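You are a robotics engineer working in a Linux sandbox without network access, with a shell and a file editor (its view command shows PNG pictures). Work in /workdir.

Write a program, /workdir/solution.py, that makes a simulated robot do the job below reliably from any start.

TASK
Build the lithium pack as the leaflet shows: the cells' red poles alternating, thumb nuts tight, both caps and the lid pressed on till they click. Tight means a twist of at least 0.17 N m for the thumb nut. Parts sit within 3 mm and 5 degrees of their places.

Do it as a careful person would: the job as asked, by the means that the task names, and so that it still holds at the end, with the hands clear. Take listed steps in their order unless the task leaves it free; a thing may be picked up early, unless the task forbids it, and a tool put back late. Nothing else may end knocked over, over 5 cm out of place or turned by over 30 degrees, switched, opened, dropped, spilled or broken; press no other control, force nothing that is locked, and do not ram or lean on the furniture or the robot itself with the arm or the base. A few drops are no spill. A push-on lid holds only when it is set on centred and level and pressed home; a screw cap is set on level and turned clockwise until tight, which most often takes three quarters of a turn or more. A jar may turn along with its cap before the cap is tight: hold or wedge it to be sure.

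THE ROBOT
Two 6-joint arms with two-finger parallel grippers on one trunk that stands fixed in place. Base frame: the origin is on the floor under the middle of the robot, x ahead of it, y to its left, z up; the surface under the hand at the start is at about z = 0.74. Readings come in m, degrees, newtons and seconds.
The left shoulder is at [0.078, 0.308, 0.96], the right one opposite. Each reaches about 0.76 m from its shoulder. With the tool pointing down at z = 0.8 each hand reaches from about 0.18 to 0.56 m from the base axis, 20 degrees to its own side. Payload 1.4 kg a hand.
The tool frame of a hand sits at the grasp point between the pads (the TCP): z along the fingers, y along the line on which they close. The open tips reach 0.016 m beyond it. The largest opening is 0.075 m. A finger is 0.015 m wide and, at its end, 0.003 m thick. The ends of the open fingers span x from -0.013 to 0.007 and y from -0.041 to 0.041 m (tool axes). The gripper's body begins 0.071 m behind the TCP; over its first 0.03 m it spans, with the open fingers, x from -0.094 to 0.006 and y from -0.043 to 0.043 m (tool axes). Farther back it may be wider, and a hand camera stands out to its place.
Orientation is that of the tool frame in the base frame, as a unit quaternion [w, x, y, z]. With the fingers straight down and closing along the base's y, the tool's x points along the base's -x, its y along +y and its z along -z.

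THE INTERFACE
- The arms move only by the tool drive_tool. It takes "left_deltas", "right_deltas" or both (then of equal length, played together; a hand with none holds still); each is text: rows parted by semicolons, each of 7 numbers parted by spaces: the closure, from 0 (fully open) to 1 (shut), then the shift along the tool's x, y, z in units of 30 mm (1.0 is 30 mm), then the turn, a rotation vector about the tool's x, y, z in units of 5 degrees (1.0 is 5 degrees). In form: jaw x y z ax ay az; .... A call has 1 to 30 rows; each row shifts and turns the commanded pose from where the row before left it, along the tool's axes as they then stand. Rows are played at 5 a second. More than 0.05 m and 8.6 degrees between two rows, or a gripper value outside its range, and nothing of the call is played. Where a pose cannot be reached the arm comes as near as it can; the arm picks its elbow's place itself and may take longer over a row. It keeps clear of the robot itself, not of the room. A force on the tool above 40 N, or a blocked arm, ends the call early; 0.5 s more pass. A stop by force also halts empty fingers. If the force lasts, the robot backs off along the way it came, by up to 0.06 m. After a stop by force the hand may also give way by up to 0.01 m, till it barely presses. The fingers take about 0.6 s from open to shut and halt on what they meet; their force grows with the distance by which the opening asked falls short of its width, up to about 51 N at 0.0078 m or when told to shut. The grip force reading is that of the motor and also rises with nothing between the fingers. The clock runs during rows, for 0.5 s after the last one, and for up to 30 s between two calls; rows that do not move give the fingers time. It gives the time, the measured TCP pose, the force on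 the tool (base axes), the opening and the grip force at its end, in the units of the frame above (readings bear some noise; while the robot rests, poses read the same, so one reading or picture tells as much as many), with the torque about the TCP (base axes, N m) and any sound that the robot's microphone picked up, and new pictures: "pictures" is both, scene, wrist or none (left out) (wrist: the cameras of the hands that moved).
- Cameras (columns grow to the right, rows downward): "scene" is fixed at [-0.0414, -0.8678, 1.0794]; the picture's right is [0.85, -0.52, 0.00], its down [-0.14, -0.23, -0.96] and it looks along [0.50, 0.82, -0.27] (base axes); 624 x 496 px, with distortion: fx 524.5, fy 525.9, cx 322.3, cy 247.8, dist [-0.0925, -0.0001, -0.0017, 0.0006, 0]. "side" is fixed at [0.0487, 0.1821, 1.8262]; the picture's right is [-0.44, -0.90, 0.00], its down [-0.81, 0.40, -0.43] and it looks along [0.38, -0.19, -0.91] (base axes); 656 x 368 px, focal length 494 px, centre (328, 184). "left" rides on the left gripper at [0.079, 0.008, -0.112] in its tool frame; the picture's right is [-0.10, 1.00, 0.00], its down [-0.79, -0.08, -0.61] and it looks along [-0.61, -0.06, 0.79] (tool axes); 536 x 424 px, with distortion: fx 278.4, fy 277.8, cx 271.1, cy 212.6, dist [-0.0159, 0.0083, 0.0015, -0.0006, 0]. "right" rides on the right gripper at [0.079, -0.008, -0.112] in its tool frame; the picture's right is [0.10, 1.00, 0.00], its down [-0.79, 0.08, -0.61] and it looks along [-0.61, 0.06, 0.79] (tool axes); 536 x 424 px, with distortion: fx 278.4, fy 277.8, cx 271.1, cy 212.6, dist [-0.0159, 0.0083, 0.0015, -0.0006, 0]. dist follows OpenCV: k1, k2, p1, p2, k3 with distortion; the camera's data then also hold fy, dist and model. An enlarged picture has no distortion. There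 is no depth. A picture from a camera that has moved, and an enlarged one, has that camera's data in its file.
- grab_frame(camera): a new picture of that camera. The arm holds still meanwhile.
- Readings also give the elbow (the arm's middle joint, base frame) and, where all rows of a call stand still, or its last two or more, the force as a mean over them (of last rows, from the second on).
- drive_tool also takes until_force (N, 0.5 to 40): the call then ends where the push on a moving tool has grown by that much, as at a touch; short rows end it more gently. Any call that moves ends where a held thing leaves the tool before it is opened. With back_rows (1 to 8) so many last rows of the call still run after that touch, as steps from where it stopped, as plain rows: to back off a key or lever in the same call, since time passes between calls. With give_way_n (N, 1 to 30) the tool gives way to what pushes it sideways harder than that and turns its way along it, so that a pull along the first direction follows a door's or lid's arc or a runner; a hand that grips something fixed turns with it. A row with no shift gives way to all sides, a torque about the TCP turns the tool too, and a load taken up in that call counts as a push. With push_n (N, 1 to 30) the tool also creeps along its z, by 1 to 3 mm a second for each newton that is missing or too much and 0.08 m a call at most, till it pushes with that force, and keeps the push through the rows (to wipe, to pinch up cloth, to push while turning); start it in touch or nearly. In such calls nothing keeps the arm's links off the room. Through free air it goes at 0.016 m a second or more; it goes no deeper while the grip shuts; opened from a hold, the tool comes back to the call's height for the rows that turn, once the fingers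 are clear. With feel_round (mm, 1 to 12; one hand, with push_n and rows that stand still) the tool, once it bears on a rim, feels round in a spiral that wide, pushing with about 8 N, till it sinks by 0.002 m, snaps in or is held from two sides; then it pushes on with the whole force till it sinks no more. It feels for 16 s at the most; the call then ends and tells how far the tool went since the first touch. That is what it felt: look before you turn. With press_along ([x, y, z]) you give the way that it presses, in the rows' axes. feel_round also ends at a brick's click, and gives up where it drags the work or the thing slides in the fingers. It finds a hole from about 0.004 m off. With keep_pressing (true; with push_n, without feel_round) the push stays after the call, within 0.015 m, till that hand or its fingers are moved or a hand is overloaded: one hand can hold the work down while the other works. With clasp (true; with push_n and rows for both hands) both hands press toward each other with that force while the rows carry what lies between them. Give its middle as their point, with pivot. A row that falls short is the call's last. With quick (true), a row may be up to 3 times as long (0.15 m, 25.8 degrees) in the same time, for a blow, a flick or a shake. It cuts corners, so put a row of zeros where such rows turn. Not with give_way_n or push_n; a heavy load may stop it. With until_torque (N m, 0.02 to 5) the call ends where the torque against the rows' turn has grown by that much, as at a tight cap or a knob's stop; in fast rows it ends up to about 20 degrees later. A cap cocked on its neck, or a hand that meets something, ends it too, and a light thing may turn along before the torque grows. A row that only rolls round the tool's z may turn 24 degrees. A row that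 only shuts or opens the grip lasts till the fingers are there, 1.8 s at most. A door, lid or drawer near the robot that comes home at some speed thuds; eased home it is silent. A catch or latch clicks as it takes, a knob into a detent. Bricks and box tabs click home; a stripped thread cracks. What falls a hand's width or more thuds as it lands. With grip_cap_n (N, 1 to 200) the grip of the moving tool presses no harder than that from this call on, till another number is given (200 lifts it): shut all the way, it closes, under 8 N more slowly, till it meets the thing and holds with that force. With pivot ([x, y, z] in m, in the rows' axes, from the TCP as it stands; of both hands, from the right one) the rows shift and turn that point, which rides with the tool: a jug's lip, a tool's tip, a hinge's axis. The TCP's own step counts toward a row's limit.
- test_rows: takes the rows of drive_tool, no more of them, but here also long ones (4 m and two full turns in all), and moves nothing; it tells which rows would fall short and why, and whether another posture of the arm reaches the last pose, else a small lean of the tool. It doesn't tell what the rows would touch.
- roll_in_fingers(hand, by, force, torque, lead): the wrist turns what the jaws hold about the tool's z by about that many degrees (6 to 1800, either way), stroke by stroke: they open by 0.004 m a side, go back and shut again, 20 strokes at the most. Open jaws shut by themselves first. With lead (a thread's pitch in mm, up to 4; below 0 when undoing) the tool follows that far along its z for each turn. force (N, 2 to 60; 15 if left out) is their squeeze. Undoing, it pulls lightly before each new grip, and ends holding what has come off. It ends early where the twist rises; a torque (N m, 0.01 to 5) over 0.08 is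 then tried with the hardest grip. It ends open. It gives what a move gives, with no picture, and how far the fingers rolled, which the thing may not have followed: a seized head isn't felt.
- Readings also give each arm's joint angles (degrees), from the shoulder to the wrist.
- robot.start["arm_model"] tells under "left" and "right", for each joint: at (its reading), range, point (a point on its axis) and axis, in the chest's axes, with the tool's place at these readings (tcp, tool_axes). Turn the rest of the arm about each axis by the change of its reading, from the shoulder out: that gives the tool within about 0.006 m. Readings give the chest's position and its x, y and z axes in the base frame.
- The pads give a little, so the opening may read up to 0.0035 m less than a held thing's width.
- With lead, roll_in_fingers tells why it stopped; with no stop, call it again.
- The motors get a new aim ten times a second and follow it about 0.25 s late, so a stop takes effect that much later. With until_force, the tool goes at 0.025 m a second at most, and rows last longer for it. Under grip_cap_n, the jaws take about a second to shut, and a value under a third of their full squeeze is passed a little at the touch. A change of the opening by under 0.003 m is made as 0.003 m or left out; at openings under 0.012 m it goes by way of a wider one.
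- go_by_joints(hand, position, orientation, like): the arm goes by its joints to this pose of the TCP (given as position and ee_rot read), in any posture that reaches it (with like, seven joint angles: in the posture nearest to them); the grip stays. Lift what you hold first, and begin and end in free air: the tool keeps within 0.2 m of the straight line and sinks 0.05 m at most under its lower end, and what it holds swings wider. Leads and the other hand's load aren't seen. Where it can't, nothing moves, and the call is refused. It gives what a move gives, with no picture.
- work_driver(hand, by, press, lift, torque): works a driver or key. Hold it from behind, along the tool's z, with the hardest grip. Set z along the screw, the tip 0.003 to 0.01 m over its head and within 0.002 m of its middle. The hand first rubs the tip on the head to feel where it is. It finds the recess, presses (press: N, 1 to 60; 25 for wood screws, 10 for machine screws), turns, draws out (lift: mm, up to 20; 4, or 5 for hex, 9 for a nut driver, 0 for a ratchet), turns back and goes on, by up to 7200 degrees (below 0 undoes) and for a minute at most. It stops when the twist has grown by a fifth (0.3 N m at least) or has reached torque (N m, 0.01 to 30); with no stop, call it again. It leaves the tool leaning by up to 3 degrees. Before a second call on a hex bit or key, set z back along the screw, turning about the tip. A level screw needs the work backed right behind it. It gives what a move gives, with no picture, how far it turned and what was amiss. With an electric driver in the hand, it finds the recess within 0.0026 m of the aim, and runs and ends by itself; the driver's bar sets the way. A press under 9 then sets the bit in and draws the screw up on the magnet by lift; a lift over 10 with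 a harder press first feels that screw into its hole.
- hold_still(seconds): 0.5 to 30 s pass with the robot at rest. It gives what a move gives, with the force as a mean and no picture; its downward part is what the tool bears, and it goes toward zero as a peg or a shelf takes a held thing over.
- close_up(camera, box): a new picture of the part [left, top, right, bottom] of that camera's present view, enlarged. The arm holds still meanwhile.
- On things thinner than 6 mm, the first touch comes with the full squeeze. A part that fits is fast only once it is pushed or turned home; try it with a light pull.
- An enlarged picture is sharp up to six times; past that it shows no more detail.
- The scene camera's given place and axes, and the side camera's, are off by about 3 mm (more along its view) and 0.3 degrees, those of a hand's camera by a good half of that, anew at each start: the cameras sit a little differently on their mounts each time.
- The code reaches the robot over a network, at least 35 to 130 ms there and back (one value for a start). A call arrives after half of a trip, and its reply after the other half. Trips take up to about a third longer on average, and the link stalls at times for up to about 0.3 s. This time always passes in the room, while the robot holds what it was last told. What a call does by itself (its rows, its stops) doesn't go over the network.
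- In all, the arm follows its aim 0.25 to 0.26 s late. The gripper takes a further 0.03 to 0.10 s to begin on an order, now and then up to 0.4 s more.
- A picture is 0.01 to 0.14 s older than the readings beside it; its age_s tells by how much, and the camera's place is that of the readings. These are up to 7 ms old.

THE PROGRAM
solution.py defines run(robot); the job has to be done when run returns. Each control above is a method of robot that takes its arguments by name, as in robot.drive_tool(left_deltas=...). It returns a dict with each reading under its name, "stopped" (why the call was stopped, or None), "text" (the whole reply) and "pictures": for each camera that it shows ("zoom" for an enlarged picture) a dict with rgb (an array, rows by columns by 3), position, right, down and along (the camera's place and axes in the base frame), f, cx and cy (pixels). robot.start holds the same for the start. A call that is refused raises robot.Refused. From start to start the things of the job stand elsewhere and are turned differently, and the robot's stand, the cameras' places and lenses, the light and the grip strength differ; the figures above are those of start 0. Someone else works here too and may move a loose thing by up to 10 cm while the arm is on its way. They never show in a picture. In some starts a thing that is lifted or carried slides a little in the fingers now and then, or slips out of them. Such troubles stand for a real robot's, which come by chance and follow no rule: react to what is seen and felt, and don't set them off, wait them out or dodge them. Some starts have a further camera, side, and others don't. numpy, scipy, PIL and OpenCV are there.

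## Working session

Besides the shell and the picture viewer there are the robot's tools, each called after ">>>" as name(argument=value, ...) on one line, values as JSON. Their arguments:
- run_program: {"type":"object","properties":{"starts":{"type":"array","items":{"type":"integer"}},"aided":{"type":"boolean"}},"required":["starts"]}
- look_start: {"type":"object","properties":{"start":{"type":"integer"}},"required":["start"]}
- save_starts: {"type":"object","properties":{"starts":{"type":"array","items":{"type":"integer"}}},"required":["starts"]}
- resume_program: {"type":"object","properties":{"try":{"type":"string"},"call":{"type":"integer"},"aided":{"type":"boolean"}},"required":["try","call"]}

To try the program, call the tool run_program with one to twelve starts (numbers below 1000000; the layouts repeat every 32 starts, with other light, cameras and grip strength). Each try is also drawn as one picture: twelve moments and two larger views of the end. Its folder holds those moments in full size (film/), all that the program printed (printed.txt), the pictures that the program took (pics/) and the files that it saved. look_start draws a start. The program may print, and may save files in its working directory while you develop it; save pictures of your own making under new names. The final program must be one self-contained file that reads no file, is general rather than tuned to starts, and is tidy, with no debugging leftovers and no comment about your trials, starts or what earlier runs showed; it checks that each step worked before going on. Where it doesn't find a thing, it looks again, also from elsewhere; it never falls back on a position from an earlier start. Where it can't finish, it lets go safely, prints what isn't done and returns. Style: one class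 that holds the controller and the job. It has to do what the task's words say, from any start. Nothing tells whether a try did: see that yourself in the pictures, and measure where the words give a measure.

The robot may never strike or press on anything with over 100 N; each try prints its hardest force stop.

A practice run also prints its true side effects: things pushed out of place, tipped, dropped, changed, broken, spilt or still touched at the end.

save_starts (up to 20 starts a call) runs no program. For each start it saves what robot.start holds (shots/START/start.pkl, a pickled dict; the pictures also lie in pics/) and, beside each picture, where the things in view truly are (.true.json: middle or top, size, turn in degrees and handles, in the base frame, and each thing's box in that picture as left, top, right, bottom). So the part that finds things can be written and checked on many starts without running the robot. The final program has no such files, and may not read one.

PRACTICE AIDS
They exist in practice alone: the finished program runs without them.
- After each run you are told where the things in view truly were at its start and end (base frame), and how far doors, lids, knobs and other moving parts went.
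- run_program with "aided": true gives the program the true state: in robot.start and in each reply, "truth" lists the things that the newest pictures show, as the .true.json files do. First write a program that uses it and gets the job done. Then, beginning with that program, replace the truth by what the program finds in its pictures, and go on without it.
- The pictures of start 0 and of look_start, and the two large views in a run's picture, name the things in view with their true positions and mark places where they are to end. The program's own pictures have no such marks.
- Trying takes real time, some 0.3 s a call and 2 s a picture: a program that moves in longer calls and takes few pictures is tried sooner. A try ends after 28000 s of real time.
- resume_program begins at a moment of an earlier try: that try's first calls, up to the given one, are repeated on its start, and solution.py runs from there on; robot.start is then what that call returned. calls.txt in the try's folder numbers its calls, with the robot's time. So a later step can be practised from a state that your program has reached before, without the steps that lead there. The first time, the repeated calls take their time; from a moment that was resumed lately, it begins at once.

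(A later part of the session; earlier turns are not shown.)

```bash
cd /workdir && cat src/10_head.py src/20_colour.py src/30_shapes.py src/35_job.py
```

```text
"""Builds the lithium pack of the leaflet, guided by the two hand cameras.

Every part has a solid model that is fitted to the edges in the pictures.  One Kalman
filter holds the parts' poses together with the arms' errors (joint offsets, sag, camera
mounts), so each picture tells both where the parts are and where the hand truly is.
The job is a list of transfers: choose a hand and a grasp, look, pick, line up, set down, check.
"""
from itertools import product
from operator import attrgetter
from types import SimpleNamespace as Record

import cv2
import numpy as np
from numpy.linalg import inv, norm, solve
from scipy.spatial.transform import Rotation

MM, DEG = 0.001, np.pi / 180
TABLE = 0.74
X, Y, Z = np.eye(3)


# ---------------------------------------------------------------- rigid motions

def rigid(shift=(0, 0, 0), turn=(0, 0, 0)):
    """4x4 poses from shifts and rotation vectors."""
    shift, turn = np.broadcast_arrays(np.asarray(shift, float), np.asarray(turn, float))
    pose = np.zeros(shift.shape[:-1] + (4, 4))
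    pose[..., :3, :3] = Rotation.from_rotvec(turn.reshape(-1, 3).copy()).as_matrix().reshape(shift.shape + (3,))
    pose[..., :3, 3], pose[..., 3, 3] = shift, 1
    return pose


def motion(step):
    return rigid(step[..., :3], step[..., 3:])


def twist(pose):
    """Shift and rotation vector of a pose; the inverse of motion()."""
    return np.r_[pose[:3, 3], Rotation.from_matrix(pose[:3, :3]).as_rotvec()]


def adjoint(pose):
    """Carries a small motion from a pose's own axes over to its parent's."""
    axes = pose[:3, :3]
    return np.block([[axes, np.cross(pose[:3, 3], axes.T).T], [0 * axes, axes]])


def apply(pose, points):
    return points @ np.swapaxes(pose[..., :3, :3], -1, -2) + pose[..., None, :3, 3]


def planar(x, y, z=0.0, yaw=0.0):
    return rigid(np.stack(np.broadcast_arrays(x, y, z), -1), np.multiply.outer(yaw, Z))


def heading(pose):
    return np.arctan2(pose[..., 1, 0], pose[..., 0, 0])


def raised(pose, height):
    return rigid(height * Z) @ pose


def blend(first, last, shares):
    """Poses on the straight way between two."""
    return first @ motion(np.multiply.outer(shares, twist(inv(first) @ last)))


def scatter(*sigmas):
    """A covariance from six standard deviations, in mm and degrees."""
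    return np.diag(np.square(np.array(sigmas) * np.repeat([MM, DEG], 3)))


def own_axes(pose, spread):
    """Turns a covariance from the room's axes to those of a pose."""
    axes = np.kron(np.eye(2), pose[:3, :3])
    return axes.T @ spread @ axes


# ---------------------------------------------------------------- the arm

DOWN = rigid(turn=np.pi * Y)
LINKS = [((0, 0, 0), Z), ((0.02, 0, 0), Y), ((0, 0, 0.264), Y), ((0.245, 0, 0.06), Y),
         ((0, 0, -0.074), X), ((0, 0, 0), Z)]
AXES = np.array([axis for _, axis in LINKS])
FLANGE = DOWN @ rigid((0.044, 0, 0.1663))
LIMITS = np.array([[-140, -80, -62, -178, -80, -118], [140, 118, 85, -2, 80, 118]]) * DEG
FARTHEST_AIMS = np.array([[-143, -83, -70, -178, -83, -117.7], [143, 118, 88, -2, 83, 117.7]]) * DEG
STIFFNESS = np.array([80, 75, 70, 15, 11, 11])


def chain(base, joints):
    """The frames of the six joints and, last, of the tool."""
    frames = [rigid(base)]
    for k, (shift, axis) in enumerate(LINKS):
        frames.append(frames[-1] @ rigid(shift, joints[..., k, None] * axis))
    return np.stack(frames[1:] + [frames[-1] @ FLANGE], -3)


def joints_for(base, pose):
    """Joint angles for a tool pose; they leave LIMITS where it is out of reach."""
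    wrist = pose @ inv(FLANGE)
    x, y, z = np.moveaxis(wrist[..., :3, 3] - base, -1, 0)
    swing = np.arctan2(y, x)
    ahead = np.cos(swing)[..., None] * wrist[..., 0, :3] + np.sin(swing)[..., None] * wrist[..., 1, :3]
    aside = np.cos(swing)[..., None] * wrist[..., 1, :3] - np.sin(swing)[..., None] * wrist[..., 0, :3]
    pitch = np.arctan2(ahead[..., 2], wrist[..., 2, 2])
    upper, fore, drop = norm(LINKS[2][0]), norm(LINKS[3][0]), norm(LINKS[4][0])
    out, up = np.hypot(x, y) - LINKS[1][0][0] + drop * np.sin(pitch), z + drop * np.cos(pitch)
    span = np.hypot(out, up)
    shoulder = np.arctan2(out, up) - np.arccos(np.clip((upper**2 + span**2 - fore**2) / (2 * upper * span), -1, 1))
    elbow = (np.arccos(np.clip((span**2 - upper**2 - fore**2) / (2 * upper * fore), -1, 1))
             - np.arctan2(LINKS[3][0][0], LINKS[3][0][2]))
    return np.stack([swing, shoulder, elbow, pitch - shoulder - elbow, -np.arcsin(np.clip(aside[..., 2], -1, 1)),
                     np.arctan2(aside[..., 0], aside[..., 1])], -1)


def leeway(joints):
    """How far the nearest joint is from its end."""
    return np.minimum(joints - LIMITS[0], LIMITS[1] - joints).min(-1)


def torques(frames, point, weight):
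    """What a weight at a point puts on each joint."""
    axes = (frames[..., :6, :3, :3] @ AXES[..., None])[..., 0]
    return -weight * np.cross(axes, point[..., None, :] - frames[..., :6, :3, 3])[..., 2]


def own_torques(frames):
    """What the arm's own weight puts on each joint."""
    at = frames[..., :3, 3]
    lumps = [((at[..., 1, :] + at[..., 2, :]) / 2, 8.8, 1), ((at[..., 2, :] + at[..., 3, :]) / 2, 6.9, 2),
             (at[..., 4, :] + 0.04 * frames[..., 4, :3, 0], 4.9, 3), (at[..., 5, :] - 0.065 * frames[..., 5, :3, 2], 8.8, 5)]
    return sum(torques(frames, point, weight) * (np.arange(6) <= last) for point, weight, last in lumps)


# ---------------------------------------------------------------- colours

# Paints as mixtures over (log red/green, log blue/green, log brightness), relative to the table: mean, spread.
COLOURS = {
    "table": [(0.00, 0.00, 0.00, 0.022, 0.03, 0.19), (0.04, -0.04, -0.32, 0.025, 0.035, 0.23)],
    "blue": [(-0.06, 0.21, -0.08, 0.04, 0.045, 0.2), (-0.18, 0.37, -0.17, 0.06, 0.06, 0.26), (-0.37, 0.53, -0.19, 0.08, 0.07, 0.26)],
    "red": [(0.35, 0.11, 0.08, 0.12, 0.035, 0.16), (0.85, 0.12, -0.05, 0.2, 0.05, 0.18), (0.70, 0.00, -0.53, 0.16, 0.05, 0.2)],
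    "dark": [(0.02, 0.01, -1.25, 0.03, 0.05, 0.26), (-0.02, 0.12, -0.86, 0.03, 0.045, 0.27), (-0.02, 0.13, -0.45, 0.03, 0.04, 0.2)],
    "yellow": [(0.17, -0.55, -0.29, 0.05, 0.08, 0.23), (0.15, -0.38, -0.35, 0.035, 0.07, 0.23), (0.03, -0.31, 0.05, 0.035, 0.08, 0.19)],
    "brown": [(0.36, -0.20, -0.28, 0.06, 0.035, 0.27), (0.47, -0.25, -0.54, 0.06, 0.04, 0.2), (0.20, -0.16, -0.25, 0.04, 0.045, 0.3)],
    "orange": [(0.62, -0.47, -0.19, 0.05, 0.06, 0.28), (0.53, -0.39, 0.04, 0.05, 0.07, 0.18)],
    "white": [(-0.04, 0.10, 0.25, 0.022, 0.03, 0.17), (0.00, 0.09, -0.12, 0.03, 0.03, 0.22)],
    "green": [(-0.18, 0.02, -0.61, 0.05, 0.06, 0.28), (-0.59, 0.02, -0.41, 0.14, 0.04, 0.2), (-0.44, -0.04, -0.81, 0.15, 0.04, 0.18)],
}
COLOURS["hole"] = COLOURS["dark"]
PAINTS = list(COLOURS)
LEVELS, DIMMEST, BRIGHTEST = 64, np.log(0.08), np.log(2.4)


def colour_table():
    """For each quantised colour, how well each paint explains it (0 to 1)."""
    level = DIMMEST + (np.arange(LEVELS, dtype=np.float32) + 0.5) / LEVELS * (BRIGHTEST - DIMMEST)
    red, green, blue = (axis.ravel() for axis in np.meshgrid(level, level, level, indexing="ij"))
    features = np.c_[red - green, blue - green, np.maximum(np.maximum(red, green), blue)].astype(np.float32)
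    odds = np.zeros((len(features), len(PAINTS)), np.float32)
    for k, paint in enumerate(PAINTS):
        for mean, spread in np.float32(COLOURS[paint]).reshape(-1, 2, 3):
            odds[:, k] += (1 + np.square((features - mean) / spread).sum(1) / 5) ** -4 / spread.prod()
    return (odds / (odds.max(1, keepdims=True) + 1)) ** 0.7


LIKENESS = colour_table()


def shades(rgb, table_colour):
    """Each pixel's row in LIKENESS."""
    level = np.log(np.arange(256)[:, None] / table_colour + np.exp(DIMMEST))
    level = np.clip((level - DIMMEST) / (BRIGHTEST - DIMMEST) * LEVELS, 0, LEVELS - 1).astype(np.int32)
    smooth = cv2.GaussianBlur(rgb, (0, 0), 0.7)
    return (level[smooth[..., 0], 0] * LEVELS + level[smooth[..., 1], 1]) * LEVELS + level[smooth[..., 2], 2]


# ---------------------------------------------------------------- shapes (mm; origin under the middle)

def prism(low, high, paint):
    """A convex solid between two polygons: corners, face planes, and edges with their two faces."""
    corners, n = np.vstack([low, high]) * MM, len(low)
    i, j = np.arange(n), np.roll(np.arange(n), -1)
    normals = np.vstack([np.cross(corners[j + n] - corners[i], corners[i + n] - corners[j]),
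                         np.cross(corners[i], corners[j]).sum(0), np.cross(corners[i + n], corners[j + n]).sum(0)])
    middles = np.vstack([(corners[i] + corners[j] + corners[i + n] + corners[j + n]) / 4, corners[0], corners[n]])
    normals *= (np.sign(((middles - corners.mean(0)) * normals).sum(1)) / norm(normals, axis=1))[:, None]
    edges = np.vstack([np.c_[i, j, i, 0 * i + n], np.c_[i + n, j + n, i, 0 * i + n + 1], np.c_[j, j + n, j, i]])
    facets = np.vstack([np.c_[i, j, j + n, i], np.c_[i, j + n, i + n, i], np.c_[0 * i, i, j, 0 * i + n],
                        np.c_[0 * i + n, i + n, j + n, 0 * i + n + 1]])
    return Record(corners=corners, normals=normals, offsets=(middles * normals).sum(1), edges=edges,
                  facets=facets, paint=PAINTS.index(paint))


def rectangle(x0, x1, y0, y1, z):
    return np.array([(x0, y0, z), (x1, y0, z), (x1, y1, z), (x0, y1, z)])


def block(dx, dy, z0, z1, paint, x=0, y=0, taper=0):
    return prism(*(rectangle(x - dx / 2 + t, x + dx / 2 - t, y - dy / 2 + t, y + dy / 2 - t, z)
                   for z, t in ((z0, 0), (z1, taper))), paint)


def drum(width, z0, z1, paint, x=0, y=0, taper=0, sides=24):
    angle = np.arange(sides) * 2 * np.pi / sides
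    return prism(*(np.c_[x + r * np.cos(angle), y + r * np.sin(angle), 0 * angle + z]
                   for z, r in ((z0, width / 2), (z1, width / 2 - taper))), paint)


def assemble(solids):
    """Joins solids into one shape, so that all its corners and edges are handled at once."""
    first = np.cumsum([0] + [len(s.corners) for s in solids])
    faces = np.cumsum([0] + [len(s.normals) for s in solids])
    return Record(solids=solids, first=first[:-1], corners=np.vstack([s.corners for s in solids]),
                  normals=np.vstack([s.normals for s in solids]), offsets=np.concatenate([s.offsets for s in solids]),
                  edges=np.vstack([s.edges + [c, c, f, f] for s, c, f in zip(solids, first, faces)]))


def skin(solids, count=90):
    """Points spread over the outer surface, as rows of place, normal, area and paint."""
    dice, rows = np.random.default_rng(0), []
    for paint in {s.paint for s in solids}:
        mine = [s for s in solids if s.paint == paint]
        facets = np.vstack([s.corners[s.facets[:, :3]] for s in mine])
        normals = np.vstack([s.normals[s.facets[:, 3]] for s in mine])
        areas = norm(np.cross(facets[:, 1] - facets[:, 0], facets[:, 2] - facets[:, 0]), axis=1) / 2
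        tries = 20 * count
        pick = dice.choice(len(areas), tries, p=areas / areas.sum())
        points = (dice.dirichlet(np.ones(3), tries)[..., None] * facets[pick]).sum(1)
        off = points + 0.6 * MM * normals[pick]
        outer = np.flatnonzero(~np.any([(off @ s.normals.T < s.offsets).all(1) for s in solids], 0))
        area = areas.sum() * len(outer) / tries
        kept = outer[:int(np.clip(area / 1e-4, count / 3, 3 * count)) if len(solids) > 4 else 2 * count]
        rows.append(np.c_[points[kept], normals[pick[kept]], np.full((len(kept), 2), [area / len(kept), paint])])
    return np.vstack(rows)


def case_solids():
    solids = [block(188, 90, 4, 5, "dark")]
    for side in (-1, 1):
        for dx, dy, x, y in ((195.2, 4, 0, side * 46.6), (4, 89.2, side * 95.6, 0)):
            solids += [block(dx, dy, 1.2, 67, "dark", x, y), block(dx, dy, 67, 68, "dark", x, y, taper=1)]
        solids += [block(203, 3.9, 54, 57.5, "dark", 0, side * 50.55), block(3.9, 97.2, 54, 57.5, "dark", side * 99.55)]
        for x in BAYS:
            solids += [block(37, 4.1, 3, 66.7, "dark", x, side * 42.55), block(37, 4.1, 66.7, 68, "dark", x, side * 42.55, 1.3)]
    for k, x in enumerate(BAYS):
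        solids += [block(30, 0.5, 17.7, 45.7, ("red", "dark")[k % 2], x, -48.85), block(16.6, 0.1, 29.7, 33.7, "white", x, -49.15)]
        solids += [block(4, 0.1, 23.4, 40, "white", x, -49.16)] * (k % 2 == 0)
    return solids


def cell_solids():
    solids = [block(36, 80, 1.5, 100, "blue"), block(32, 75.6, 100, 100.5, "white")]
    for side, paint in ((-1, "red"), (1, "dark")):
        solids += [block(29.6, 26.7, 100.5, 102.5, paint, 0, side * 24.5), drum(17, 102.5, 105, "white", 0, side * 25),
                   drum(6, 105, 115, "white", 0, side * 25, sides=12)]
    return solids


def spacer_solids():
    """Only the outer vents have edges, lest a fit settle one vent off."""
    vents = [block(8, 5.7, 62, 62.05, "dark", 0, y) for y in range(-36, 37, 9)]
    for vent in vents[1:-1]:
        vent.edges = vent.edges[:0]
    return [block(12, 88, 0, 62, "yellow")] + vents


def cap_solids(paint):
    return [drum(7.4, 0, 0.05, "hole", sides=16), drum(22, 0.8, 18.5, paint), drum(22, 18.5, 21, paint, taper=1), drum(20, 21, 22, paint, taper=2.5)]


def gripper_solids(opening):
    """The fingers and the part of the body that the hand camera sees."""
    half, solids = opening / MM / 2, []
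    for side in (-1, 1):
        cuts = [rectangle(back, front, side * (half + inner), side * (half + outer), z) for back, front, inner, outer, z in
                ((-7, 5.2, 0.4, 3.25, 15.65), (-30.7, 5.7, 1.15, 7.5, -11), (-73.7, 6, 4.9, 26.6, -58))]
        solids += [prism(cuts[0], cuts[1], "dark"), prism(cuts[1], cuts[2], "dark")]
    return solids + [block(106, max(2 * half + 52, 96), -125, -57, "dark", -45)]


BAYS = (-75, -25, 25, 75)
SOLIDS = {
    "case": case_solids(),
    "cell": cell_solids(),
    "rack": [block(168, 100, 0.5, 8, "brown")] + [block(6, 96, 8, 20, "brown", x + dx) for x in (-55, 0, 55) for dx in (-10, 10)],
    "lid": [block(79.4, 14.4, 87.3, 111, "green")],
    "spacer": spacer_solids(),
    "bar": [block(72.4, 20.3, 0.5, 2, "brown"), block(17, 20.5, 2, 12.5, "orange"), block(17, 20.5, 12.5, 14, "orange", taper=1.5)]
    + [drum(7, 2, 2.05, "table", x, sides=16) for x in (-25, 25)],
    "nut": [drum(15, 1, 13, "yellow"), drum(21.5, 13, 24, "yellow")],
    "red cap": cap_solids("red"),
    "black cap": cap_solids("dark"),
    "body": [block(330, 900, 785, 836, "dark")],
}
# How a kind is first spotted: its telling paints, the place of that patch and the patch's radius.
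SIGNS = {"case": ("dark", (0, 0, 40), 50), "cell": ("red", (0, -24.5, 102.5), 14), "rack": ("yellow", (0, 0, 50), 50),
         "lid": ("green", (0, 0, 100), 22), "spacer": ("yellow", (0, 0, 35), 30), "bar": ("orange", (0, 0, 10), 10),
         "nut": ("yellow", (0, 0, 16), 11), "red cap": ("red", (0, 0, 12), 11), "black cap": ("dark", (0, 0, 12), 11)}
LOST_SIGNS = SIGNS | {"cell": ("blue", (0, 0, 50), 40), "bar": ("orange brown", (0, 0, 7), 16)}
# What stands in the way of a hand: boxes of length, width, foot, top, x and y.
BOXES = {
    "case": [(203, 12, 0, 68, 0, y) for y in (-46.5, 46.5)] + [(8, 105, 0, 68, x, 0) for x in (-97.5, 97.5)],
    "cell": [(36, 80, 0, 104, 0, 0)] + [(6, 6, 104, 115, 0, y) for y in (-25, 25)],
    "rack": [(168, 100, 0, 20, 0, 0)],
    "lid": [(205, 107, 0, 87, 0, 0), (80, 14, 87, 111, 0, 0)],
    "spacer": [(12, 88, 0, 62, 0, 0)],
    "bar": [(72, 20, 0, 2, 0, 0), (17, 20, 2, 14, 0, 0)],
    "nut": [(20, 20, 0, 24, 0, 0)],
    "red cap": [(20, 20, 0, 22, 0, 0)],
    "black cap": [(20, 20, 0, 22, 0, 0)],
    "pack": [(203, 105, 0, 68, 0, 0), (186, 80, 68, 135, 0, 0)],
    "body": [(340, 920, 530, 856, 0, 0), (120, 120, 700, 1700, 0, 0)] + [(120, 120, 800, 1400, 60, y) for y in (-300, 300)],
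}
# How high a fallen part lies on other things.
DECKS = {"rack": 10, "cell": 105, "lid": 87}
ROUND = ("nut", "red cap", "black cap")
SMALL = ROUND + ("bar",)
TOPPLING = SMALL + ("spacer", "cell")


def free_motions(kind, spread):
    """A covariance without a round kind's turn about its own axis, which makes no difference."""
    free = np.r_[np.ones(5), kind not in ROUND]
    return spread * np.outer(free, free)


def hand_balls(opening):
    """The hand as balls in the tool frame, like the camera's SIGHT: rows of centre and radius."""
    half, balls = opening / MM / 2, []
    for z, back, thick in ((14, -7, 3.5), (8, -12, 4), (0, -19, 5), (-10, -28, 7), (-22, -39, 12), (-36, -52, 17), (-52, -68, 24)):
        for x in np.linspace(6 - thick / 2, back + thick / 2, 3 if z > -5 else 4):
            balls += [(x, side * (half + thick / 2), z, thick / 2) for side in (-1, 1)]
    balls += [(x, side * (half + out + more), z, radius) for x, out, z, radius in ((-72, 8, -50, 7), (-88, 10, -55, 6))
              for side in (-1, 1) for more in (0, 11)]
    wide = max(half + 12, 32)
    balls += [(x, y, -80, 16) for x in (-80, -55, -30, -8) for y in np.linspace(-wide, wide, 4)]
    balls += [(-44, 0, z, 36) for z in (-115, -150, -185)] + [(x, 0, -125, 8) for x in (10, 30, 50, 70)] + [(90, 0, -122, 20)]
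    return np.array(balls) * MM


CORE = np.array([[0, 0, 0.008, 0]])
WRIST = np.array([(0, 0, 0, 42), (55, 0, -70, 34), (80, 0, -70, 34)]) * MM
SIGHT = np.linspace((0.079, 0, -0.112, 0.004), (0.012, 0, -0.002, 0.004), 12)


def box_points(boxes):
    """A held thing as points along the edges of its boxes."""
    points = []
    for dx, dy, z0, z1, x, y in boxes:
        steps = [np.linspace(a, b, int((b - a) / 25) + 2) for a, b in ((x - dx / 2, x + dx / 2), (y - dy / 2, y + dy / 2), (z0, z1))]
        points += [p for p in product(*steps) if sum(v in (s[0], s[-1]) for v, s in zip(p, steps)) >= 2]
    return np.array(points) * MM


BOUNDS = {kind: np.percentile(box_points(boxes), (0, 100), 0) for kind, boxes in BOXES.items()}


def footprint(kind, poses):
    """The middle and the half edges of the box round a kind, seen from above."""
    low, high = BOUNDS[kind]
    return apply(poses, (low + high)[None] / 2)[..., 0, :2], poses[..., :2, :3] * (high - low) / 2


def apart(kind, poses, other_kind, other_pose):
    """The gap between two footprints; below zero where they overlap."""
    (middle, edges), (other_middle, other_edges) = footprint(kind, poses), footprint(other_kind, other_pose)
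    ways = np.concatenate(np.broadcast_arrays(poses[..., :2, :3], other_pose[:2, :3]), -1)
    edges = np.concatenate(np.broadcast_arrays(edges, other_edges), -1)
    gaps = abs((middle - other_middle)[..., None, :] @ ways)[..., 0, :] - abs(np.swapaxes(edges, -1, -2) @ ways).sum(-2)
    return np.where(norm(ways, axis=-2) > 0.5, gaps, -np.inf).max(-1)
# ---------------------------------------------------------------- the pack, and how its parts are gripped

STOCK = {"case": 1, "rack": 1, "cell": 4, "lid": 1, "spacer": 3, "bar": 3, "nut": 6, "red cap": 1, "black cap": 1}
FLOOR, STUD_SPAN = 5, 61
STUDS = np.array([[0, -25, 105], [0, 25, 105]]) * MM
# The leaflet's steps: kind, and x, y, z (mm) and yaw in the case.  The marks are on its -y wall, with + at the -x end.
LEAFLET = ([("spacer", x, 0, FLOOR, 0) for x in (-50, 0, 50)]
           + [("cell", x, 0, FLOOR, yaw) for x, yaw in ((-75, 0), (25, 0), (-25, 180), (75, 180))]
           + [("bar", x, y, FLOOR + 105, 0) for x, y in ((-50, 25), (0, -25), (50, 25))]
           + [("nut", x, y, FLOOR + 107, 0) for x, y in ((-75, 25), (-25, 25), (-25, -25), (25, -25), (25, 25), (75, 25))]
           + [("red cap", -75, -25, FLOOR + 105, 0), ("black cap", 75, -25, FLOOR + 105, 0), ("lid", 0, 0, 57.5, 0)])


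def toppled(kind, turn):
    """The pose of a kind that has turned over and lies on the origin."""
    corners = apply(rigid(turn=turn * DEG), assemble(SOLIDS[kind]).corners)
    low, high = corners.min(0), corners.max(0)
    return rigid(-np.r_[(low + high)[:2] / 2, low[2]], turn * DEG)


def resting(sides, tip, bite, tilts, rest=np.eye(4)):
    """One way for a kind to rest, with grasps on its sides (yaw, width, cost, x, y) at the fingertips' height and bite."""
    grasps = []
    for (yaw, width, cost, x, y), tilt in product(sides, np.array(tilts) * DEG):
        height = tip + bite / 2 * np.cos(tilt) + max(5 * np.sin(tilt), -7 * np.sin(tilt))
        pose = inv(rest) @ planar(x * MM, y * MM, height * MM, yaw * DEG) @ rigid(turn=-tilt * Y) @ DOWN @ rigid((bite / 2 - 16) * MM * Z)
        grasps.append((pose, width * MM, cost))
    return Record(rest=rest, grasps=grasps, bite=bite * MM, middle=rigid((tip + bite / 2) * MM * Z))


def grip(turns, upright, *fallen, gap=5, entry=0, rise=0, weight=0.0, skews=((0, 0),)):
    """How a kind is handled.  A grasp that suits two of its rests turns it from one to the other.

    It looks the same in so many turns.  The fingers open by gap on each side.  Its seat takes it from entry
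    above, and it clears the pack at rise.  Where it is hard to reach, the closing fingers may skew and lean it."""
    poses, widths, costs = map(np.array, zip(*(grasp for way in (upright, *fallen) for grasp in way.grasps)))
    rests = {way.rest.tobytes(): way.rest for way in (upright, *fallen)}
    return Record(poses=poses, widths=widths, costs=costs, rests=np.array(list(rests.values())), hinged=widths == STUD_SPAN * MM,
                  turns=planar(0, 0, 0, np.arange(turns) * 2 * np.pi / turns), bite=upright.bite, gap=gap * MM,
                  entry=entry * MM, rise=max(entry + 10, rise) * MM, weight=weight,
                  skews=[upright.middle @ rigid(turn=skew * DEG * Z) @ rigid(turn=lean * DEG * Y) @ inv(upright.middle) for skew, lean in skews])


def opening_for(kind, width, skew=np.eye(4)):
    """How far the fingers open for a grasp."""
    return min(WIDEST, width + 2 * GRIPS[kind].gap + abs(twist(skew)[3:]) @ [0, 0.034, 0.063])


def round_grip(kind, width, length, tip, bite, middle, entry):
    sides, lying = [(0, width, 0, 0, 0)], toppled(kind, 90 * Y)
    return grip(24, resting(sides, tip, bite, ROLLING),
                resting([(yaw, width, 0, middle, 0) for yaw in (0, 180)], (width - bite) / 2, bite, (0, 25), lying),
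                resting([(yaw, length, 1, 0, 0) for yaw in (90, -90)], 4, 13, (0,), lying),
                resting(sides, bite - 6.5, bite, (-38, 52), toppled(kind, 180 * Y)), entry=entry)


def fallen_cell():
    """A cell on its edge is gripped as usual.  Lying flat it is too wide for the fingers, which hinge it up by its studs."""
    for flip in planar(0, 0, 0, np.array([0, np.pi])):
        on_edge, flat = toppled("cell", 90 * X) @ flip, toppled("cell", 90 * Y) @ flip
        yield resting([(yaw, 36, 1, 0, 0) for yaw in (90, -90)], 53, 27, (0, 25), on_edge)
        yield resting([(0, STUD_SPAN, 0, 56.5, 0)], 9, 12, (0, -20, -35), flat)
        yield resting([(180, STUD_SPAN, 0, 57.5, 0)], 8, 12, (48,), flat)


def lies_flat(poses):
    return abs(poses[..., 2, 0]) > 0.7


WIDEST, LIFT, RELAY = 0.075, 0.012, 5
TILTS = (-20, 0, 10, 20, 30, 40, 52)
ROLLING = TILTS + (-45, -38, 45)
GRIPS = {
    "case": grip(2, resting([(yaw, 8, 0, 97.5, 0) for yaw in (90, -90)] + [(yaw, 12, 1, x, 46.5) for yaw in (0, 180) for x in (-25, 25)],
                            48, 20, (0, 15, 30)), gap=8),
    "spacer": grip(2, resting([(90, 12, 0, 0, 0)], 42, 20, ROLLING),
                   resting([(yaw, 62, 0, 0, 0) for yaw in (90, -90)], 2, 9, (-38, 0, 25, 45, 52), toppled("spacer", 90 * Y)),
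                   resting([], 68, 20, (), toppled("spacer", 90 * X)), gap=7, entry=64),
    "cell": grip(1, resting([(yaw, 36, abs(y) / 5, 0, y) for yaw in (90, -90) for y in (0, -22, 22)], 73, 27, ROLLING), *fallen_cell(),
                 gap=4, entry=64, rise=120, weight=5.7, skews=list(product((0, 20, -20), (0, 10, -10, 20, -20)))),
    "bar": grip(2, resting([(90, 17, 0, 0, 0), (0, 20.5, 2.5, 0, 0)], 3.5, 10, ROLLING),
                resting([(yaw, 13.5, 0, 0, 0) for yaw in (0, 180)], 5, 12, (0, 20, 40), toppled("bar", 90 * X)),
                resting([(90, 72.4, 2, 0, 0)], 6, 12, (-38, 0, 52), toppled("bar", 180 * X)),
                entry=10, skews=[(skew, 0) for skew in (0, 20, -20)]),
    "nut": round_grip("nut", 21.5, 23.5, 15, 9, 6, entry=8),
    "red cap": round_grip("red cap", 22, 22, 8, 14, -1, entry=10),
    "black cap": round_grip("black cap", 22, 22, 8, 14, -1, entry=10),
    "lid": grip(2, resting([(0, 14.4, 0, 0, 0)], 90, 21, TILTS[1:] + (60,)), gap=7, entry=11, rise=85, weight=1.5,
                skews=[(skew, 0) for skew in (0, 20, -20, 35, -35, 50, -50)]),
}
CLICKING, TIGHT, HOVER = ("red cap", "black cap", "lid"), 0.22, 0.006
ROUND_ABOUT = [radius * MM * np.array([np.cos(2.4 * k), np.sin(2.4 * k), 0])
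               for k, radius in enumerate((0, 0, 1.2, 1.2, 1.2, 2, 2, 2, 2.6, 2.6))]
ON_NUT = raised(GRIPS["nut"].poses[TILTS.index(0)], 1.5 * MM)
```

```bash
cd /workdir && cat src/40_picture.py && sed -n 1,260p src/60_class.py
```

```text
# ---------------------------------------------------------------- pictures

def project(lens, points):
    return points[..., :2] / np.maximum(points[..., 2:], 1e-3) * lens[:2] + lens[2:]


def pick(image, pixels):
    """An image's values at the nearest pixels, and which of them lie inside it."""
    column, row = np.moveaxis(np.rint(np.clip(pixels, -9, 9999)).astype(np.int32), -1, 0)
    height, width = image.shape[:2]
    inside = (column >= 0) & (column < width) & (row >= 0) & (row < height)
    return image[np.clip(row, 0, height - 1), np.clip(column, 0, width - 1)], inside


def render(lens, window, items, scale=1):
    """Casts rays at (shape, pose) items: owner, paint and inverse depth of each pixel of a window."""
    lens, (low, high) = lens * scale, np.ceil(np.multiply(window, scale)).astype(int)
    size = tuple(high - low)[::-1]
    scene = Record(low=low, scale=scale, owner=np.full(size, -1, np.int8), paint=np.zeros(size, np.int8), near=np.zeros(size, np.float32))
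    columns, rows = (((np.arange(low[k], high[k]) - lens[2 + k]) / lens[k]).astype(np.float32) for k in (0, 1))
    for number, (shape, pose) in enumerate(items):
        pixels = np.clip(project(lens, apply(pose, shape.corners)) - low, -1, 9999)
        starts = np.maximum(np.minimum.reduceat(pixels, shape.first).astype(int), 0)
        ends = np.minimum(np.maximum.reduceat(pixels, shape.first).astype(int) + 1, high - low)
        for k in np.flatnonzero((ends > starts).all(1)):
            solid, (x0, y0), (x1, y1) = shape.solids[k], starts[k], ends[k]
            normals = solid.normals @ pose[:3, :3].T
            offsets = solid.offsets + normals @ pose[:3, 3] + 1e-9
            slopes = (normals / offsets[:, None]).astype(np.float32)[..., None, None]
            near = slopes[:, 0] * columns[x0:x1] + (slopes[:, 1] * rows[y0:y1, None] + slopes[:, 2])
            enter, leave = near[offsets < 0].min(0, initial=1e3), near[offsets > 0].max(0, initial=0)
            box = np.s_[y0:y1, x0:x1]
            hit = (enter >= leave) & (enter > scene.near[box])
            scene.near[box][hit], scene.owner[box][hit], scene.paint[box][hit] = enter[hit], number, solid.paint
    return scene


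def outline(view, shape, pose, scene, blocked, reach):
    """Points on a shape's visible edges, with their normals in the picture and the paints on both sides.

    The shape is the scene's first item.  A point is sharp where the paint changes across it."""
    facing = shape.normals @ inv(pose)[:3, 3] > shape.offsets
    left, right = facing[shape.edges[:, 2]], facing[shape.edges[:, 3]]
    crease = (shape.normals[shape.edges[:, 2]] * shape.normals[shape.edges[:, 3]]).sum(1) < 0.85
    edges = shape.edges[(left != right) | (left & crease)]
    pixels = project(view.lens, apply(pose, shape.corners))
    along = pixels[edges[:, 1]] - pixels[edges[:, 0]]
    length = norm(along, axis=1) + 1e-9
    counts = np.clip(np.rint(length / 5), 1, 100).astype(int) * (length > 1)
    which = np.repeat(np.arange(len(edges)), counts)
    share = ((np.arange(len(which)) - np.repeat(np.cumsum(counts) - counts, counts) + 0.5) / counts[which])[:, None]
    points = shape.corners[edges[which, 0]] * (1 - share) + shape.corners[edges[which, 1]] * share
    normals = along[which, ::-1] * [-1, 1] / length[which, None]
    seen = apply(pose, points)
    pixels = project(view.lens, seen)[:, None]
    across = (pixels + SIDES[:, None] * max(1, reach / 8) * normals[:, None]) * scene.scale - scene.low
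    beside = pixels * scene.scale - scene.low + [[-1.1], [1.1]] * normals[:, None]
    paints, inside = pick(scene.paint, across)
    sharp = np.ptp(pick(scene.paint, beside)[0], axis=1) > 0
    keep = (inside.all(1) & (pick(scene.owner, beside)[0] == 0).any(1) & (sharp | (np.ptp(paints[:, 2:6], axis=1) == 0))
            & (pick(scene.near, beside)[0].min(1) * (seen[:, 2] * (1 - 1.5 / scene.scale / view.lens[0]) - 0.4 * MM) < 1)
            & ~pick(blocked, pixels + [[-reach - 1], [0], [reach + 1]] * normals[:, None])[0].any(1))
    return Record(points=points[keep], normals=normals[keep], paints=paints[keep], sharp=sharp[keep])


SIDES = np.array([-4.3, -3.3, -2.3, -1.3, 1.3, 2.3, 3.3, 4.3])
NEARNESS = np.array([0.15, 0.25, 0.3, 0.3])


def find_edges(view, marks, pose, reach):
    """Where the picture's edge lies along each normal (pixels), and whether one was found.

    The paints choose the edge, and the steepest change of colour near it gives its exact place."""
    pixels, normals = project(view.lens, apply(pose, marks.points))[:, None], marks.normals[:, None]
    step = max(1, reach / 8)
    half = int(np.ceil(reach / step))
    profile = pick(view.shades, pixels + np.arange(-half - 4, half + 5)[:, None] * step * normals)[0]
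    profile = profile[:, np.arange(2 * half + 1)[:, None] + np.rint(SIDES).astype(int) + 4]
    likeness = LIKENESS[profile, marks.paints[:, None]]
    inner = np.maximum(marks.paints[:, 3], marks.paints[:, 4])[:, None, None]
    likeness = np.where(marks.paints[:, None] == 0, (likeness + 1 - LIKENESS[profile, inner]) / 2, likeness)
    merit = (likeness[..., :4] @ NEARNESS) * (likeness[..., 4:] @ NEARNESS[::-1]) * (1 - np.linspace(-0.5, 0.5, 2 * half + 1)**2)
    chosen = marks.sharp & (merit.max(1) > 0.25)
    found, shift = chosen | (reach < 4), chosen * (merit.argmax(1) - half) * step
    fine = np.arange(-4, 4.1, 0.5)
    line = pixels + (shift[:, None] + fine * step)[..., None] * normals
    colours = sum(cv2.remap(view.rgb, (line + side * normals[..., ::-1] * [1, -1]).astype(np.float32), None,
                            cv2.INTER_LINEAR, borderMode=cv2.BORDER_REPLICATE) for side in (-1.5, -0.5, 0.5, 1.5)) / 4
    slope, fine = norm(colours[:, 2:] - colours[:, :-2], axis=2), fine[1:-1]
    row, peak = np.arange(len(slope)), (slope * np.exp(-fine**2 / 12))[:, 1:-1].argmax(1) + 1
    for _ in range(2):
        peak = np.clip(peak + np.sign(slope[row, peak + 1] - slope[row, peak - 1]).astype(int)
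                       * (slope[row, peak] < np.maximum(slope[row, peak + 1], slope[row, peak - 1])), 1, len(fine) - 2)
    before, top, after = slope[row, peak - 1], slope[row, peak], slope[row, peak + 1]
    found &= (top >= before) & (top >= after) & (top > np.where(marks.sharp, 9, 4))
    shift = shift + step * (fine[peak] + 0.25 * (before - after) / np.minimum(before - 2 * top + after, -1e-6))
    return shift + (pixels * normals).sum((1, 2)), found


def agreement(view, points, poses, blocked):
    """How many pixels a thing explains at each pose, less those it contradicts, and how many it covers."""
    seen = apply(poses, points[:, :3])
    eyes = -(poses[..., None, :3, 3] @ poses[..., :3, :3])[..., 0, :]
    facing = np.maximum(eyes @ points[:, 3:6].T - (points[:, :3] * points[:, 3:6]).sum(1), 0)
    shade, inside = pick(np.where(blocked, -1, view.shades), project(view.lens, seen))
    area = facing * points[:, 6] * view.lens[0]**2 / np.maximum(seen[..., 2], 0.03)**3
    covered = area * (inside & (shade >= 0))
    return (covered * (LIKENESS[shade, points[:, 7].astype(int)] - 0.4)).sum(-1), covered.sum(-1), area.sum(-1)


def blurred(fit, spread):
    """A fit whose own error has a further covariance."""
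    blur = inv(np.eye(6) + fit.information @ spread)
    return Record(**vars(fit) | {"information": blur @ fit.information, "pull": blur @ fit.pull})


def best_step(merit, spread, count=500):
    """The small motion of most merit, by ever narrower random sampling within a covariance."""
    dice = np.random.default_rng(0)
    values, vectors = np.linalg.eigh(spread)
    basis, best = vectors * np.sqrt(np.maximum(values, 0)), np.zeros((1, 6))
    for width in (1, 0.35, 0.15, 0.07, 0.03):
        tries = np.vstack([best, best[dice.integers(len(best), size=count)] + width * dice.normal(size=(count, 6))])
        scores = merit(tries @ basis.T)
        best, count = tries[np.argsort(-scores + 0.004 * abs(scores) * np.square(tries).sum(1))[:12]], 160
    return basis @ best[0]


# ---------------------------------------------------------------- the controller and the job

ON_TABLE, MISFIT = scatter(0, 0, 0.25, 0.1, 0.1, 0), scatter(0.3, 0.3, 0.6, 0.25, 0.25, 0.25)
# How a thing may have moved unseen: in the fingers, on another thing, on the table.
SLIDE, JOG, PUSH = scatter(3, 3, 5, 4, 4, 4), scatter(2, 2, 3, 2, 2, 3), scatter(7, 7, 0, 0, 0, 7)
OFFSETS, PLAY, SAG, STAND, MOUNT = (slice(k, k + 6) for k in range(0, 30, 6))
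ARM_ERRORS = np.r_[np.array([0.3, 0.5, 0.35, 4, 1.3, 3.2, 0.06, 0.08, 0.05, 0.08, 0.08, 0.1, 0, 0.02, 0.05, 0.08, 0.17, 0]) * DEG,
                   np.sqrt(np.diag(scatter(20, 6, 4, 0.17, 0.55, 0.28))), np.sqrt(np.diag(scatter(1.3, 1.3, 2.2, 0.2, 0.2, 0.2)))]
USUAL_SAG, USUAL_STAND = np.array([[0, 0.08, 0.07, 0.7, 1.06, 0], [0, 0, 0, 0, -0.88, 0]]) * DEG
BACKLASH = np.array([0.12, 0, 0, 0, 0.05, 0.02]) * DEG
# Viewpoints of the left hand (x, y, z, yaw, outward tilt); the right hand's are mirrored.
VIEWPOINTS = [(0.25, 0.10, 1.00, -10, -8), (0.33, 0.11, 1.00, -20, 14), (0.34, 0.27, 0.98, -100, 0), (0.38, 0.38, 1.00, 10, 16),
              (0.33, 0.27, 0.98, 80, 0), (0.25, 0.42, 1.00, 25, -8)]
PARKED = (0.20, 0.50, 1.00, 50, 0)
by_cost = attrgetter("cost")


class PackBuilder:
    def __init__(self, robot):
        self.robot = robot
        self.shapes = {kind: assemble(solids) for kind, solids in SOLIDS.items()}
        self.skins = {kind: skin(solids) for kind, solids in SOLIDS.items()}
        self.hands = [self.new_hand(name, number) for number, name in enumerate(("left", "right"))]
        kinds = [kind for kind, count in STOCK.items() for _ in range(count)]
        self.things = [Record(name=f"{kind} {k}", kind=kind, parent=None, pose=np.eye(4), known=False, lost=False, trace=None, misses=0,
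                              columns=slice(60 + 6 * k, 66 + 6 * k)) for k, kind in enumerate(kinds)]
        self.case, self.rack = self.things[:2]
        self.body = Record(name="body", kind="body", parent=None, pose=np.eye(4))
        self.covariance = np.zeros((60 + 6 * len(kinds),) * 2)
        self.seats = [Record(name=f"{kind} at ({x}, {y})", kind=kind, pose=planar(x * MM, y * MM, z * MM, yaw * DEG),
                             part=None, fast=False, done=False) for kind, x, y, z, yaw in LEAFLET]
        self.table, self.clicked, self.tried, self.dice = None, False, [], np.random.default_rng(0)
        self.doubt_arms()

    def new_hand(self, name, number):
        start = self.robot.start
        points = np.array(start["arm_model"][name]["point"]) + start["chest position"]
        hand = Record(name=name, side=1 - 2 * number, base=np.r_[points[0, :2], points[1, 2]], parent=None, held=None,
                      columns=slice(30 * number, 30 * number + 30), errors=np.zeros(30), lash=np.zeros(6), trim=np.zeros(6), weight=0.0,
                      aim=self.reading(start, name), opening=start[name + "_opening"], jaw=0.0, white=None,
                      posture=start[name + "_joint angles"], adrift=False)
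        hand.mount = inv(hand.aim) @ self.picture_pose(start["pictures"][name])
        hand.joints = hand.wanted = joints_for(hand.base, hand.aim)
        return hand

    @staticmethod
    def reading(reply, name):
        return rigid(reply[name + "_position"], Rotation.from_quat(np.roll(reply[name + "_ee_rot"], -1)).as_rotvec())

    @staticmethod
    def picture_pose(picture):
        axes = np.c_[picture["right"], picture["down"], picture["along"]]
        return rigid(picture["position"], Rotation.from_matrix(axes).as_rotvec())

    def of_kind(self, kind):
        return [thing for thing in self.things if thing.kind == kind]

    # ------------------------------------------------------------ the filter

    def doubt_arms(self):
        """Starts the arms' errors afresh: large in each joint, but small at the tool in a usual pose."""
        self.covariance[:] = 0
        for hand in self.hands:
            hand.errors[:] = 0
            hand.errors[SAG], hand.errors[STAND] = USUAL_SAG, USUAL_STAND
            self.covariance[hand.columns, hand.columns] = np.diag(ARM_ERRORS**2)
            now, hand.joints = hand.joints, joints_for(hand.base, rigid(hand.base + [0.32, 0, -0.1]) @ DOWN)
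            self.refresh(hand)
            rows = (adjoint(inv(hand.pose)) @ hand.jacobian)[:3]
            shared = self.covariance @ rows.T
            self.covariance -= shared @ solve(rows @ shared + np.eye(3) * (2 * MM)**2, shared.T)
            self.joints_now(hand, now)

    def loads(self, hand, joints):
        """The torques on the joints from the arm itself, and from what the hand bears."""
        frames = chain(hand.base, joints)
        middle = apply(hand.held.pose, np.array([[0, 0, 0.05]])) if hand.held else np.zeros((1, 3))
        return own_torques(frames), torques(frames, apply(frames[..., 6, :, :], middle)[..., 0, :], hand.weight)

    def bend(self, hand, joints):
        """By how much the true joint angles exceed their readings."""
        return hand.errors[OFFSETS] + hand.errors[PLAY] + hand.lash + hand.errors[SAG] * sum(self.loads(hand, joints))

    @staticmethod
    def stand(hand):
        return rigid(hand.base) @ motion(hand.errors[STAND]) @ rigid(-hand.base)

    def refresh(self, hand):
        """Works out the true tool and camera poses, and how they depend on the arm's errors."""
        frames = self.stand(hand) @ chain(hand.base, hand.joints + self.bend(hand, hand.joints))
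        hand.pose, hand.camera = frames[6], frames[6] @ hand.mount @ motion(hand.errors[MOUNT])
        axes = (frames[:6, :3, :3] @ AXES[..., None])[..., 0]
        screws = np.c_[np.cross(frames[:6, :3, 3], axes), axes].T
        hand.jacobian = np.zeros((6, len(self.covariance)))
        hand.jacobian[:, hand.columns][:, :24] = np.c_[screws, screws, screws * sum(self.loads(hand, hand.joints)),
                                                       adjoint(rigid(hand.base))]

    def joints_now(self, hand, joints):
        """Takes in new joint readings; the play in the joints is the less known the more they moved."""
        moved = abs(joints - hand.joints)
        kept = np.exp(-moved.sum() / 0.6 - moved / (1.0 * DEG))
        columns = np.arange(len(self.covariance))[hand.columns][PLAY]
        hand.errors[PLAY] *= kept
        self.covariance[columns] *= kept[:, None]
        self.covariance[:, columns] *= kept
        self.covariance[columns, columns] += (1 - kept**2) * ARM_ERRORS[PLAY]**2
        hand.lash = np.clip(hand.lash + hand.joints - joints, -BACKLASH, BACKLASH)
        hand.joints = joints
        self.refresh(hand)

    def world(self, thing):
        return self.world(thing.parent) @ thing.pose if thing.parent else thing.pose

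    def jacobian(self, thing):
        """How a thing's place in the world depends on the filter's state."""
        if hasattr(thing, "jacobian"):
            return thing.jacobian
        rows = self.jacobian(thing.parent).copy() if thing.parent else np.zeros((6, len(self.covariance)))
        if thing.columns:
            rows[:, thing.columns] = adjoint(self.world(thing))
        return rows

    def attach(self, thing, parent, pose, spread):
        """Gives a thing a new parent (the table, a hand, the rack or the case) and pose on it."""
        thing.parent, thing.pose, thing.known, thing.misses = parent, pose, True, 0
        self.covariance[thing.columns] = self.covariance[:, thing.columns] = 0
        self.loosen(thing, spread)

    def hand_over(self, thing, parent, ideal, kept, spread, frame=np.eye(4)):
        """Passes a thing to a new parent.  Seen at a frame on it, only the kept parts of its offset from an ideal pose remain."""
        place = self.world(thing) @ frame
        offset = twist(inv((self.world(parent) if parent else np.eye(4)) @ ideal @ frame) @ place) * kept
        change = np.eye(len(self.covariance))
        change[thing.columns] = (adjoint(frame) @ np.diag(kept) @ adjoint(inv(place))
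                                 @ (self.jacobian(thing) - (self.jacobian(parent) if parent else 0)))
        self.covariance = change @ self.covariance @ change.T
        thing.parent, thing.pose = parent, ideal @ frame @ motion(offset) @ inv(frame)
        self.loosen(thing, adjoint(frame) @ spread @ adjoint(frame).T)

    def loosen(self, thing, spread):
        self.covariance[thing.columns, thing.columns] += free_motions(thing.kind, spread)

    def foresee(self, hand, thing):
        """A thing's pose in the camera, with its dependence on the state."""
        rows = self.jacobian(thing) - hand.jacobian
        rows[:, hand.columns][:, MOUNT] -= adjoint(hand.camera)
        return inv(hand.camera) @ self.world(thing), adjoint(inv(self.world(thing))) @ rows

    def correct(self, rows, fit):
        """Updates the whole state by one thing's fit."""
        shared = self.covariance @ rows.T
        gain = shared @ inv(np.eye(6) + fit.information @ rows @ shared)
        change = gain @ fit.pull
        self.covariance -= gain @ fit.information @ shared.T
        self.covariance = (self.covariance + self.covariance.T) / 2
        for thing in self.things:
            thing.pose = thing.pose @ motion(change[thing.columns])
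        for hand in self.hands:
            hand.errors += change[hand.columns]
            self.refresh(hand)

    # ------------------------------------------------------------ seeing

    def take_picture(self, hand, box=None):
        if box is None:
            picture = self.robot.grab_frame(camera=hand.name)["pictures"][hand.name]
        else:
            picture = self.robot.close_up(camera=hand.name, box=[int(v) for v in box])["pictures"]["zoom"]
        return self.develop(hand, picture)

    def develop(self, hand, picture):
        rgb, lens = picture["rgb"], np.array([picture["f"], picture.get("fy", picture["f"]), picture["cx"] - 0.5, picture["cy"] - 0.5])
        if "dist" in picture:
            matrix = np.array([[lens[0], 0, lens[2]], [0, lens[1], lens[3]], [0, 0, 1]])
            rgb = cv2.undistort(rgb, matrix, np.array(picture["dist"], float))
        return Record(hand=hand, lens=lens, rgb=rgb.astype(np.float32), raw=rgb, opening=hand.opening, seen=[],
                      whole=(np.zeros(2, int), np.array(rgb.shape[1::-1])),
                      joints=joints_for(hand.base, self.picture_pose(picture) @ inv(hand.mount)))

    def prepare(self, view):
        """Sorts a picture's colours and masks out the gripper."""
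        hand = view.hand
        self.joints_now(hand, view.joints)
        view.shades = shades(view.raw, hand.white)
        view.gripper = assemble(gripper_solids(view.opening))
        items = [(view.gripper, inv(hand.camera) @ hand.pose)] + self.items(view, [hand.held] if hand.held else [])
        view.blocked = self.widen(render(view.lens, view.whole, items).owner == 0, 3 + view.lens[0] / 280)

    @staticmethod
    def widen(mask, pixels):
        return cv2.dilate(mask.astype(np.uint8), np.ones((2 * int(pixels) + 1,) * 2, np.uint8)) > 0

    def items(self, view, things):
        return [(self.shapes[thing.kind], inv(view.hand.camera) @ self.world(thing)) for thing in things]

    def others(self, thing=None):
        """The known things but for this one and what rides on it."""
        return [t for t in self.things if t.known and t is not thing and (thing is None or t.parent is not thing)]

    def riders(self, thing):
        return [t for t in self.things if t.parent is thing]

    def surface(self, thing, company):
        """The skin of a thing together with that of others, in its axes."""
        parts = [self.skins[thing.kind]]
        for other in company:
            points, pose = self.skins[other.kind], inv(self.world(thing)) @ self.world(other)
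            parts.append(np.c_[apply(pose, points[:, :3]), points[:, 3:6] @ pose[:3, :3].T, points[:, 6:]])
        return np.vstack(parts)

    def marks(self, view, thing, pose, reach):
        """The outline of a thing at a pose, as far as nothing hides it."""
        if thing.kind == "fingers":
            shape, around, blocked = view.gripper, [], np.zeros_like(view.blocked)
            blocked[int(view.lens[3]) + 25:] = True
        else:
            shape, blocked = self.shapes[thing.kind], view.blocked
            around = [(self.shapes[t.kind], pose @ t.pose) for t in self.riders(thing)] + self.items(view, self.others(thing) + [self.body])
        pixels = project(view.lens, apply(pose, shape.corners))
        low, high = np.clip([pixels.min(0) - 7 - reach, pixels.max(0) + 8 + reach], 1, view.whole[1] - 1).astype(int)
        if (high - low).min() < 12:
            return None
        scene = render(view.lens, (low, high), [(shape, pose)] + around, 2 if view.lens[0] < 500 else 1)
        marks = outline(view, shape, pose, scene, blocked, reach)
        marks.pose = pose
        return marks if marks.sharp.sum() >= 6 else None

    def align(self, view, thing, guess, spread, step, reach):
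        """Fits a thing's edges to the picture, starting a small motion away from its guessed pose."""
        marks, size = None, np.diag([1, 1, 1] + [0.7 * norm(np.ptp(self.shapes.get(thing.kind, view.gripper).corners, axis=0))] * 3)
        for reach in [r for r in (36, 24, 16, 10, 6) if r < 1.3 * reach] + [4, 3]:
            pose = guess @ motion(step)
            if marks is None or norm(size @ twist(inv(marks.pose) @ pose)) * view.lens[0] > 2.5 * pose[2, 3] or reach == 4 < marks.reach / 2:
                marks = self.marks(view, thing, pose, reach)
                if marks is None:
                    return None
                marks.reach = reach
            target, found = find_edges(view, marks, pose, reach)
            for _ in range(3):
                pose = guess @ motion(step)
                seen = apply(pose, marks.points)
                error = target - (project(view.lens, seen) * marks.normals).sum(1)
                slope = marks.normals * view.lens[:2] / seen[:, 2:]
                slope = np.c_[slope, -(slope * seen[:, :2]).sum(1) / seen[:, 2]] @ pose[:3, :3]
                slope = np.c_[slope, np.cross(marks.points, slope)]
                weight = found / (1 + (error * 5 / reach)**2) / (reach / 6)**2 * min(1, 16 / max(found.sum(), 1))
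                information = slope.T @ (slope * weight[:, None])
                pull = information @ step + slope.T @ (weight * error)
                step = spread @ solve(np.eye(6) + information @ spread, pull)
        close = found & (abs(error) < 0.9 + 0.2 * MM * view.lens[0] / seen[:, 2])
        telling = np.square(slope[:, :3] / norm(slope[:, :3], axis=1)[:, None]) * marks.sharp[:, None]
        fit = Record(pose=guess @ motion(step), information=information, pull=pull, count=marks.sharp.sum(),
                     length=len(np.unique(project(view.lens, seen[marks.sharp]) // 8, axis=0)),
                     quality=close[marks.sharp].mean(), weakest=((close @ telling + 1) / (telling.sum(0) + 1)).min())
        return blurred(fit, scatter(0.1, 0.1, 0.15, 0.15, 0.15, 0.1))

    def hidden(self, view, thing, in_front, paints=range(len(PAINTS))):
        """The pixels that the gripper and the other things' paints take up (all of them, or just those before the thing)."""
        others = self.others(thing) + [self.body]
        first = [thing] + self.riders(thing) if in_front else []
```

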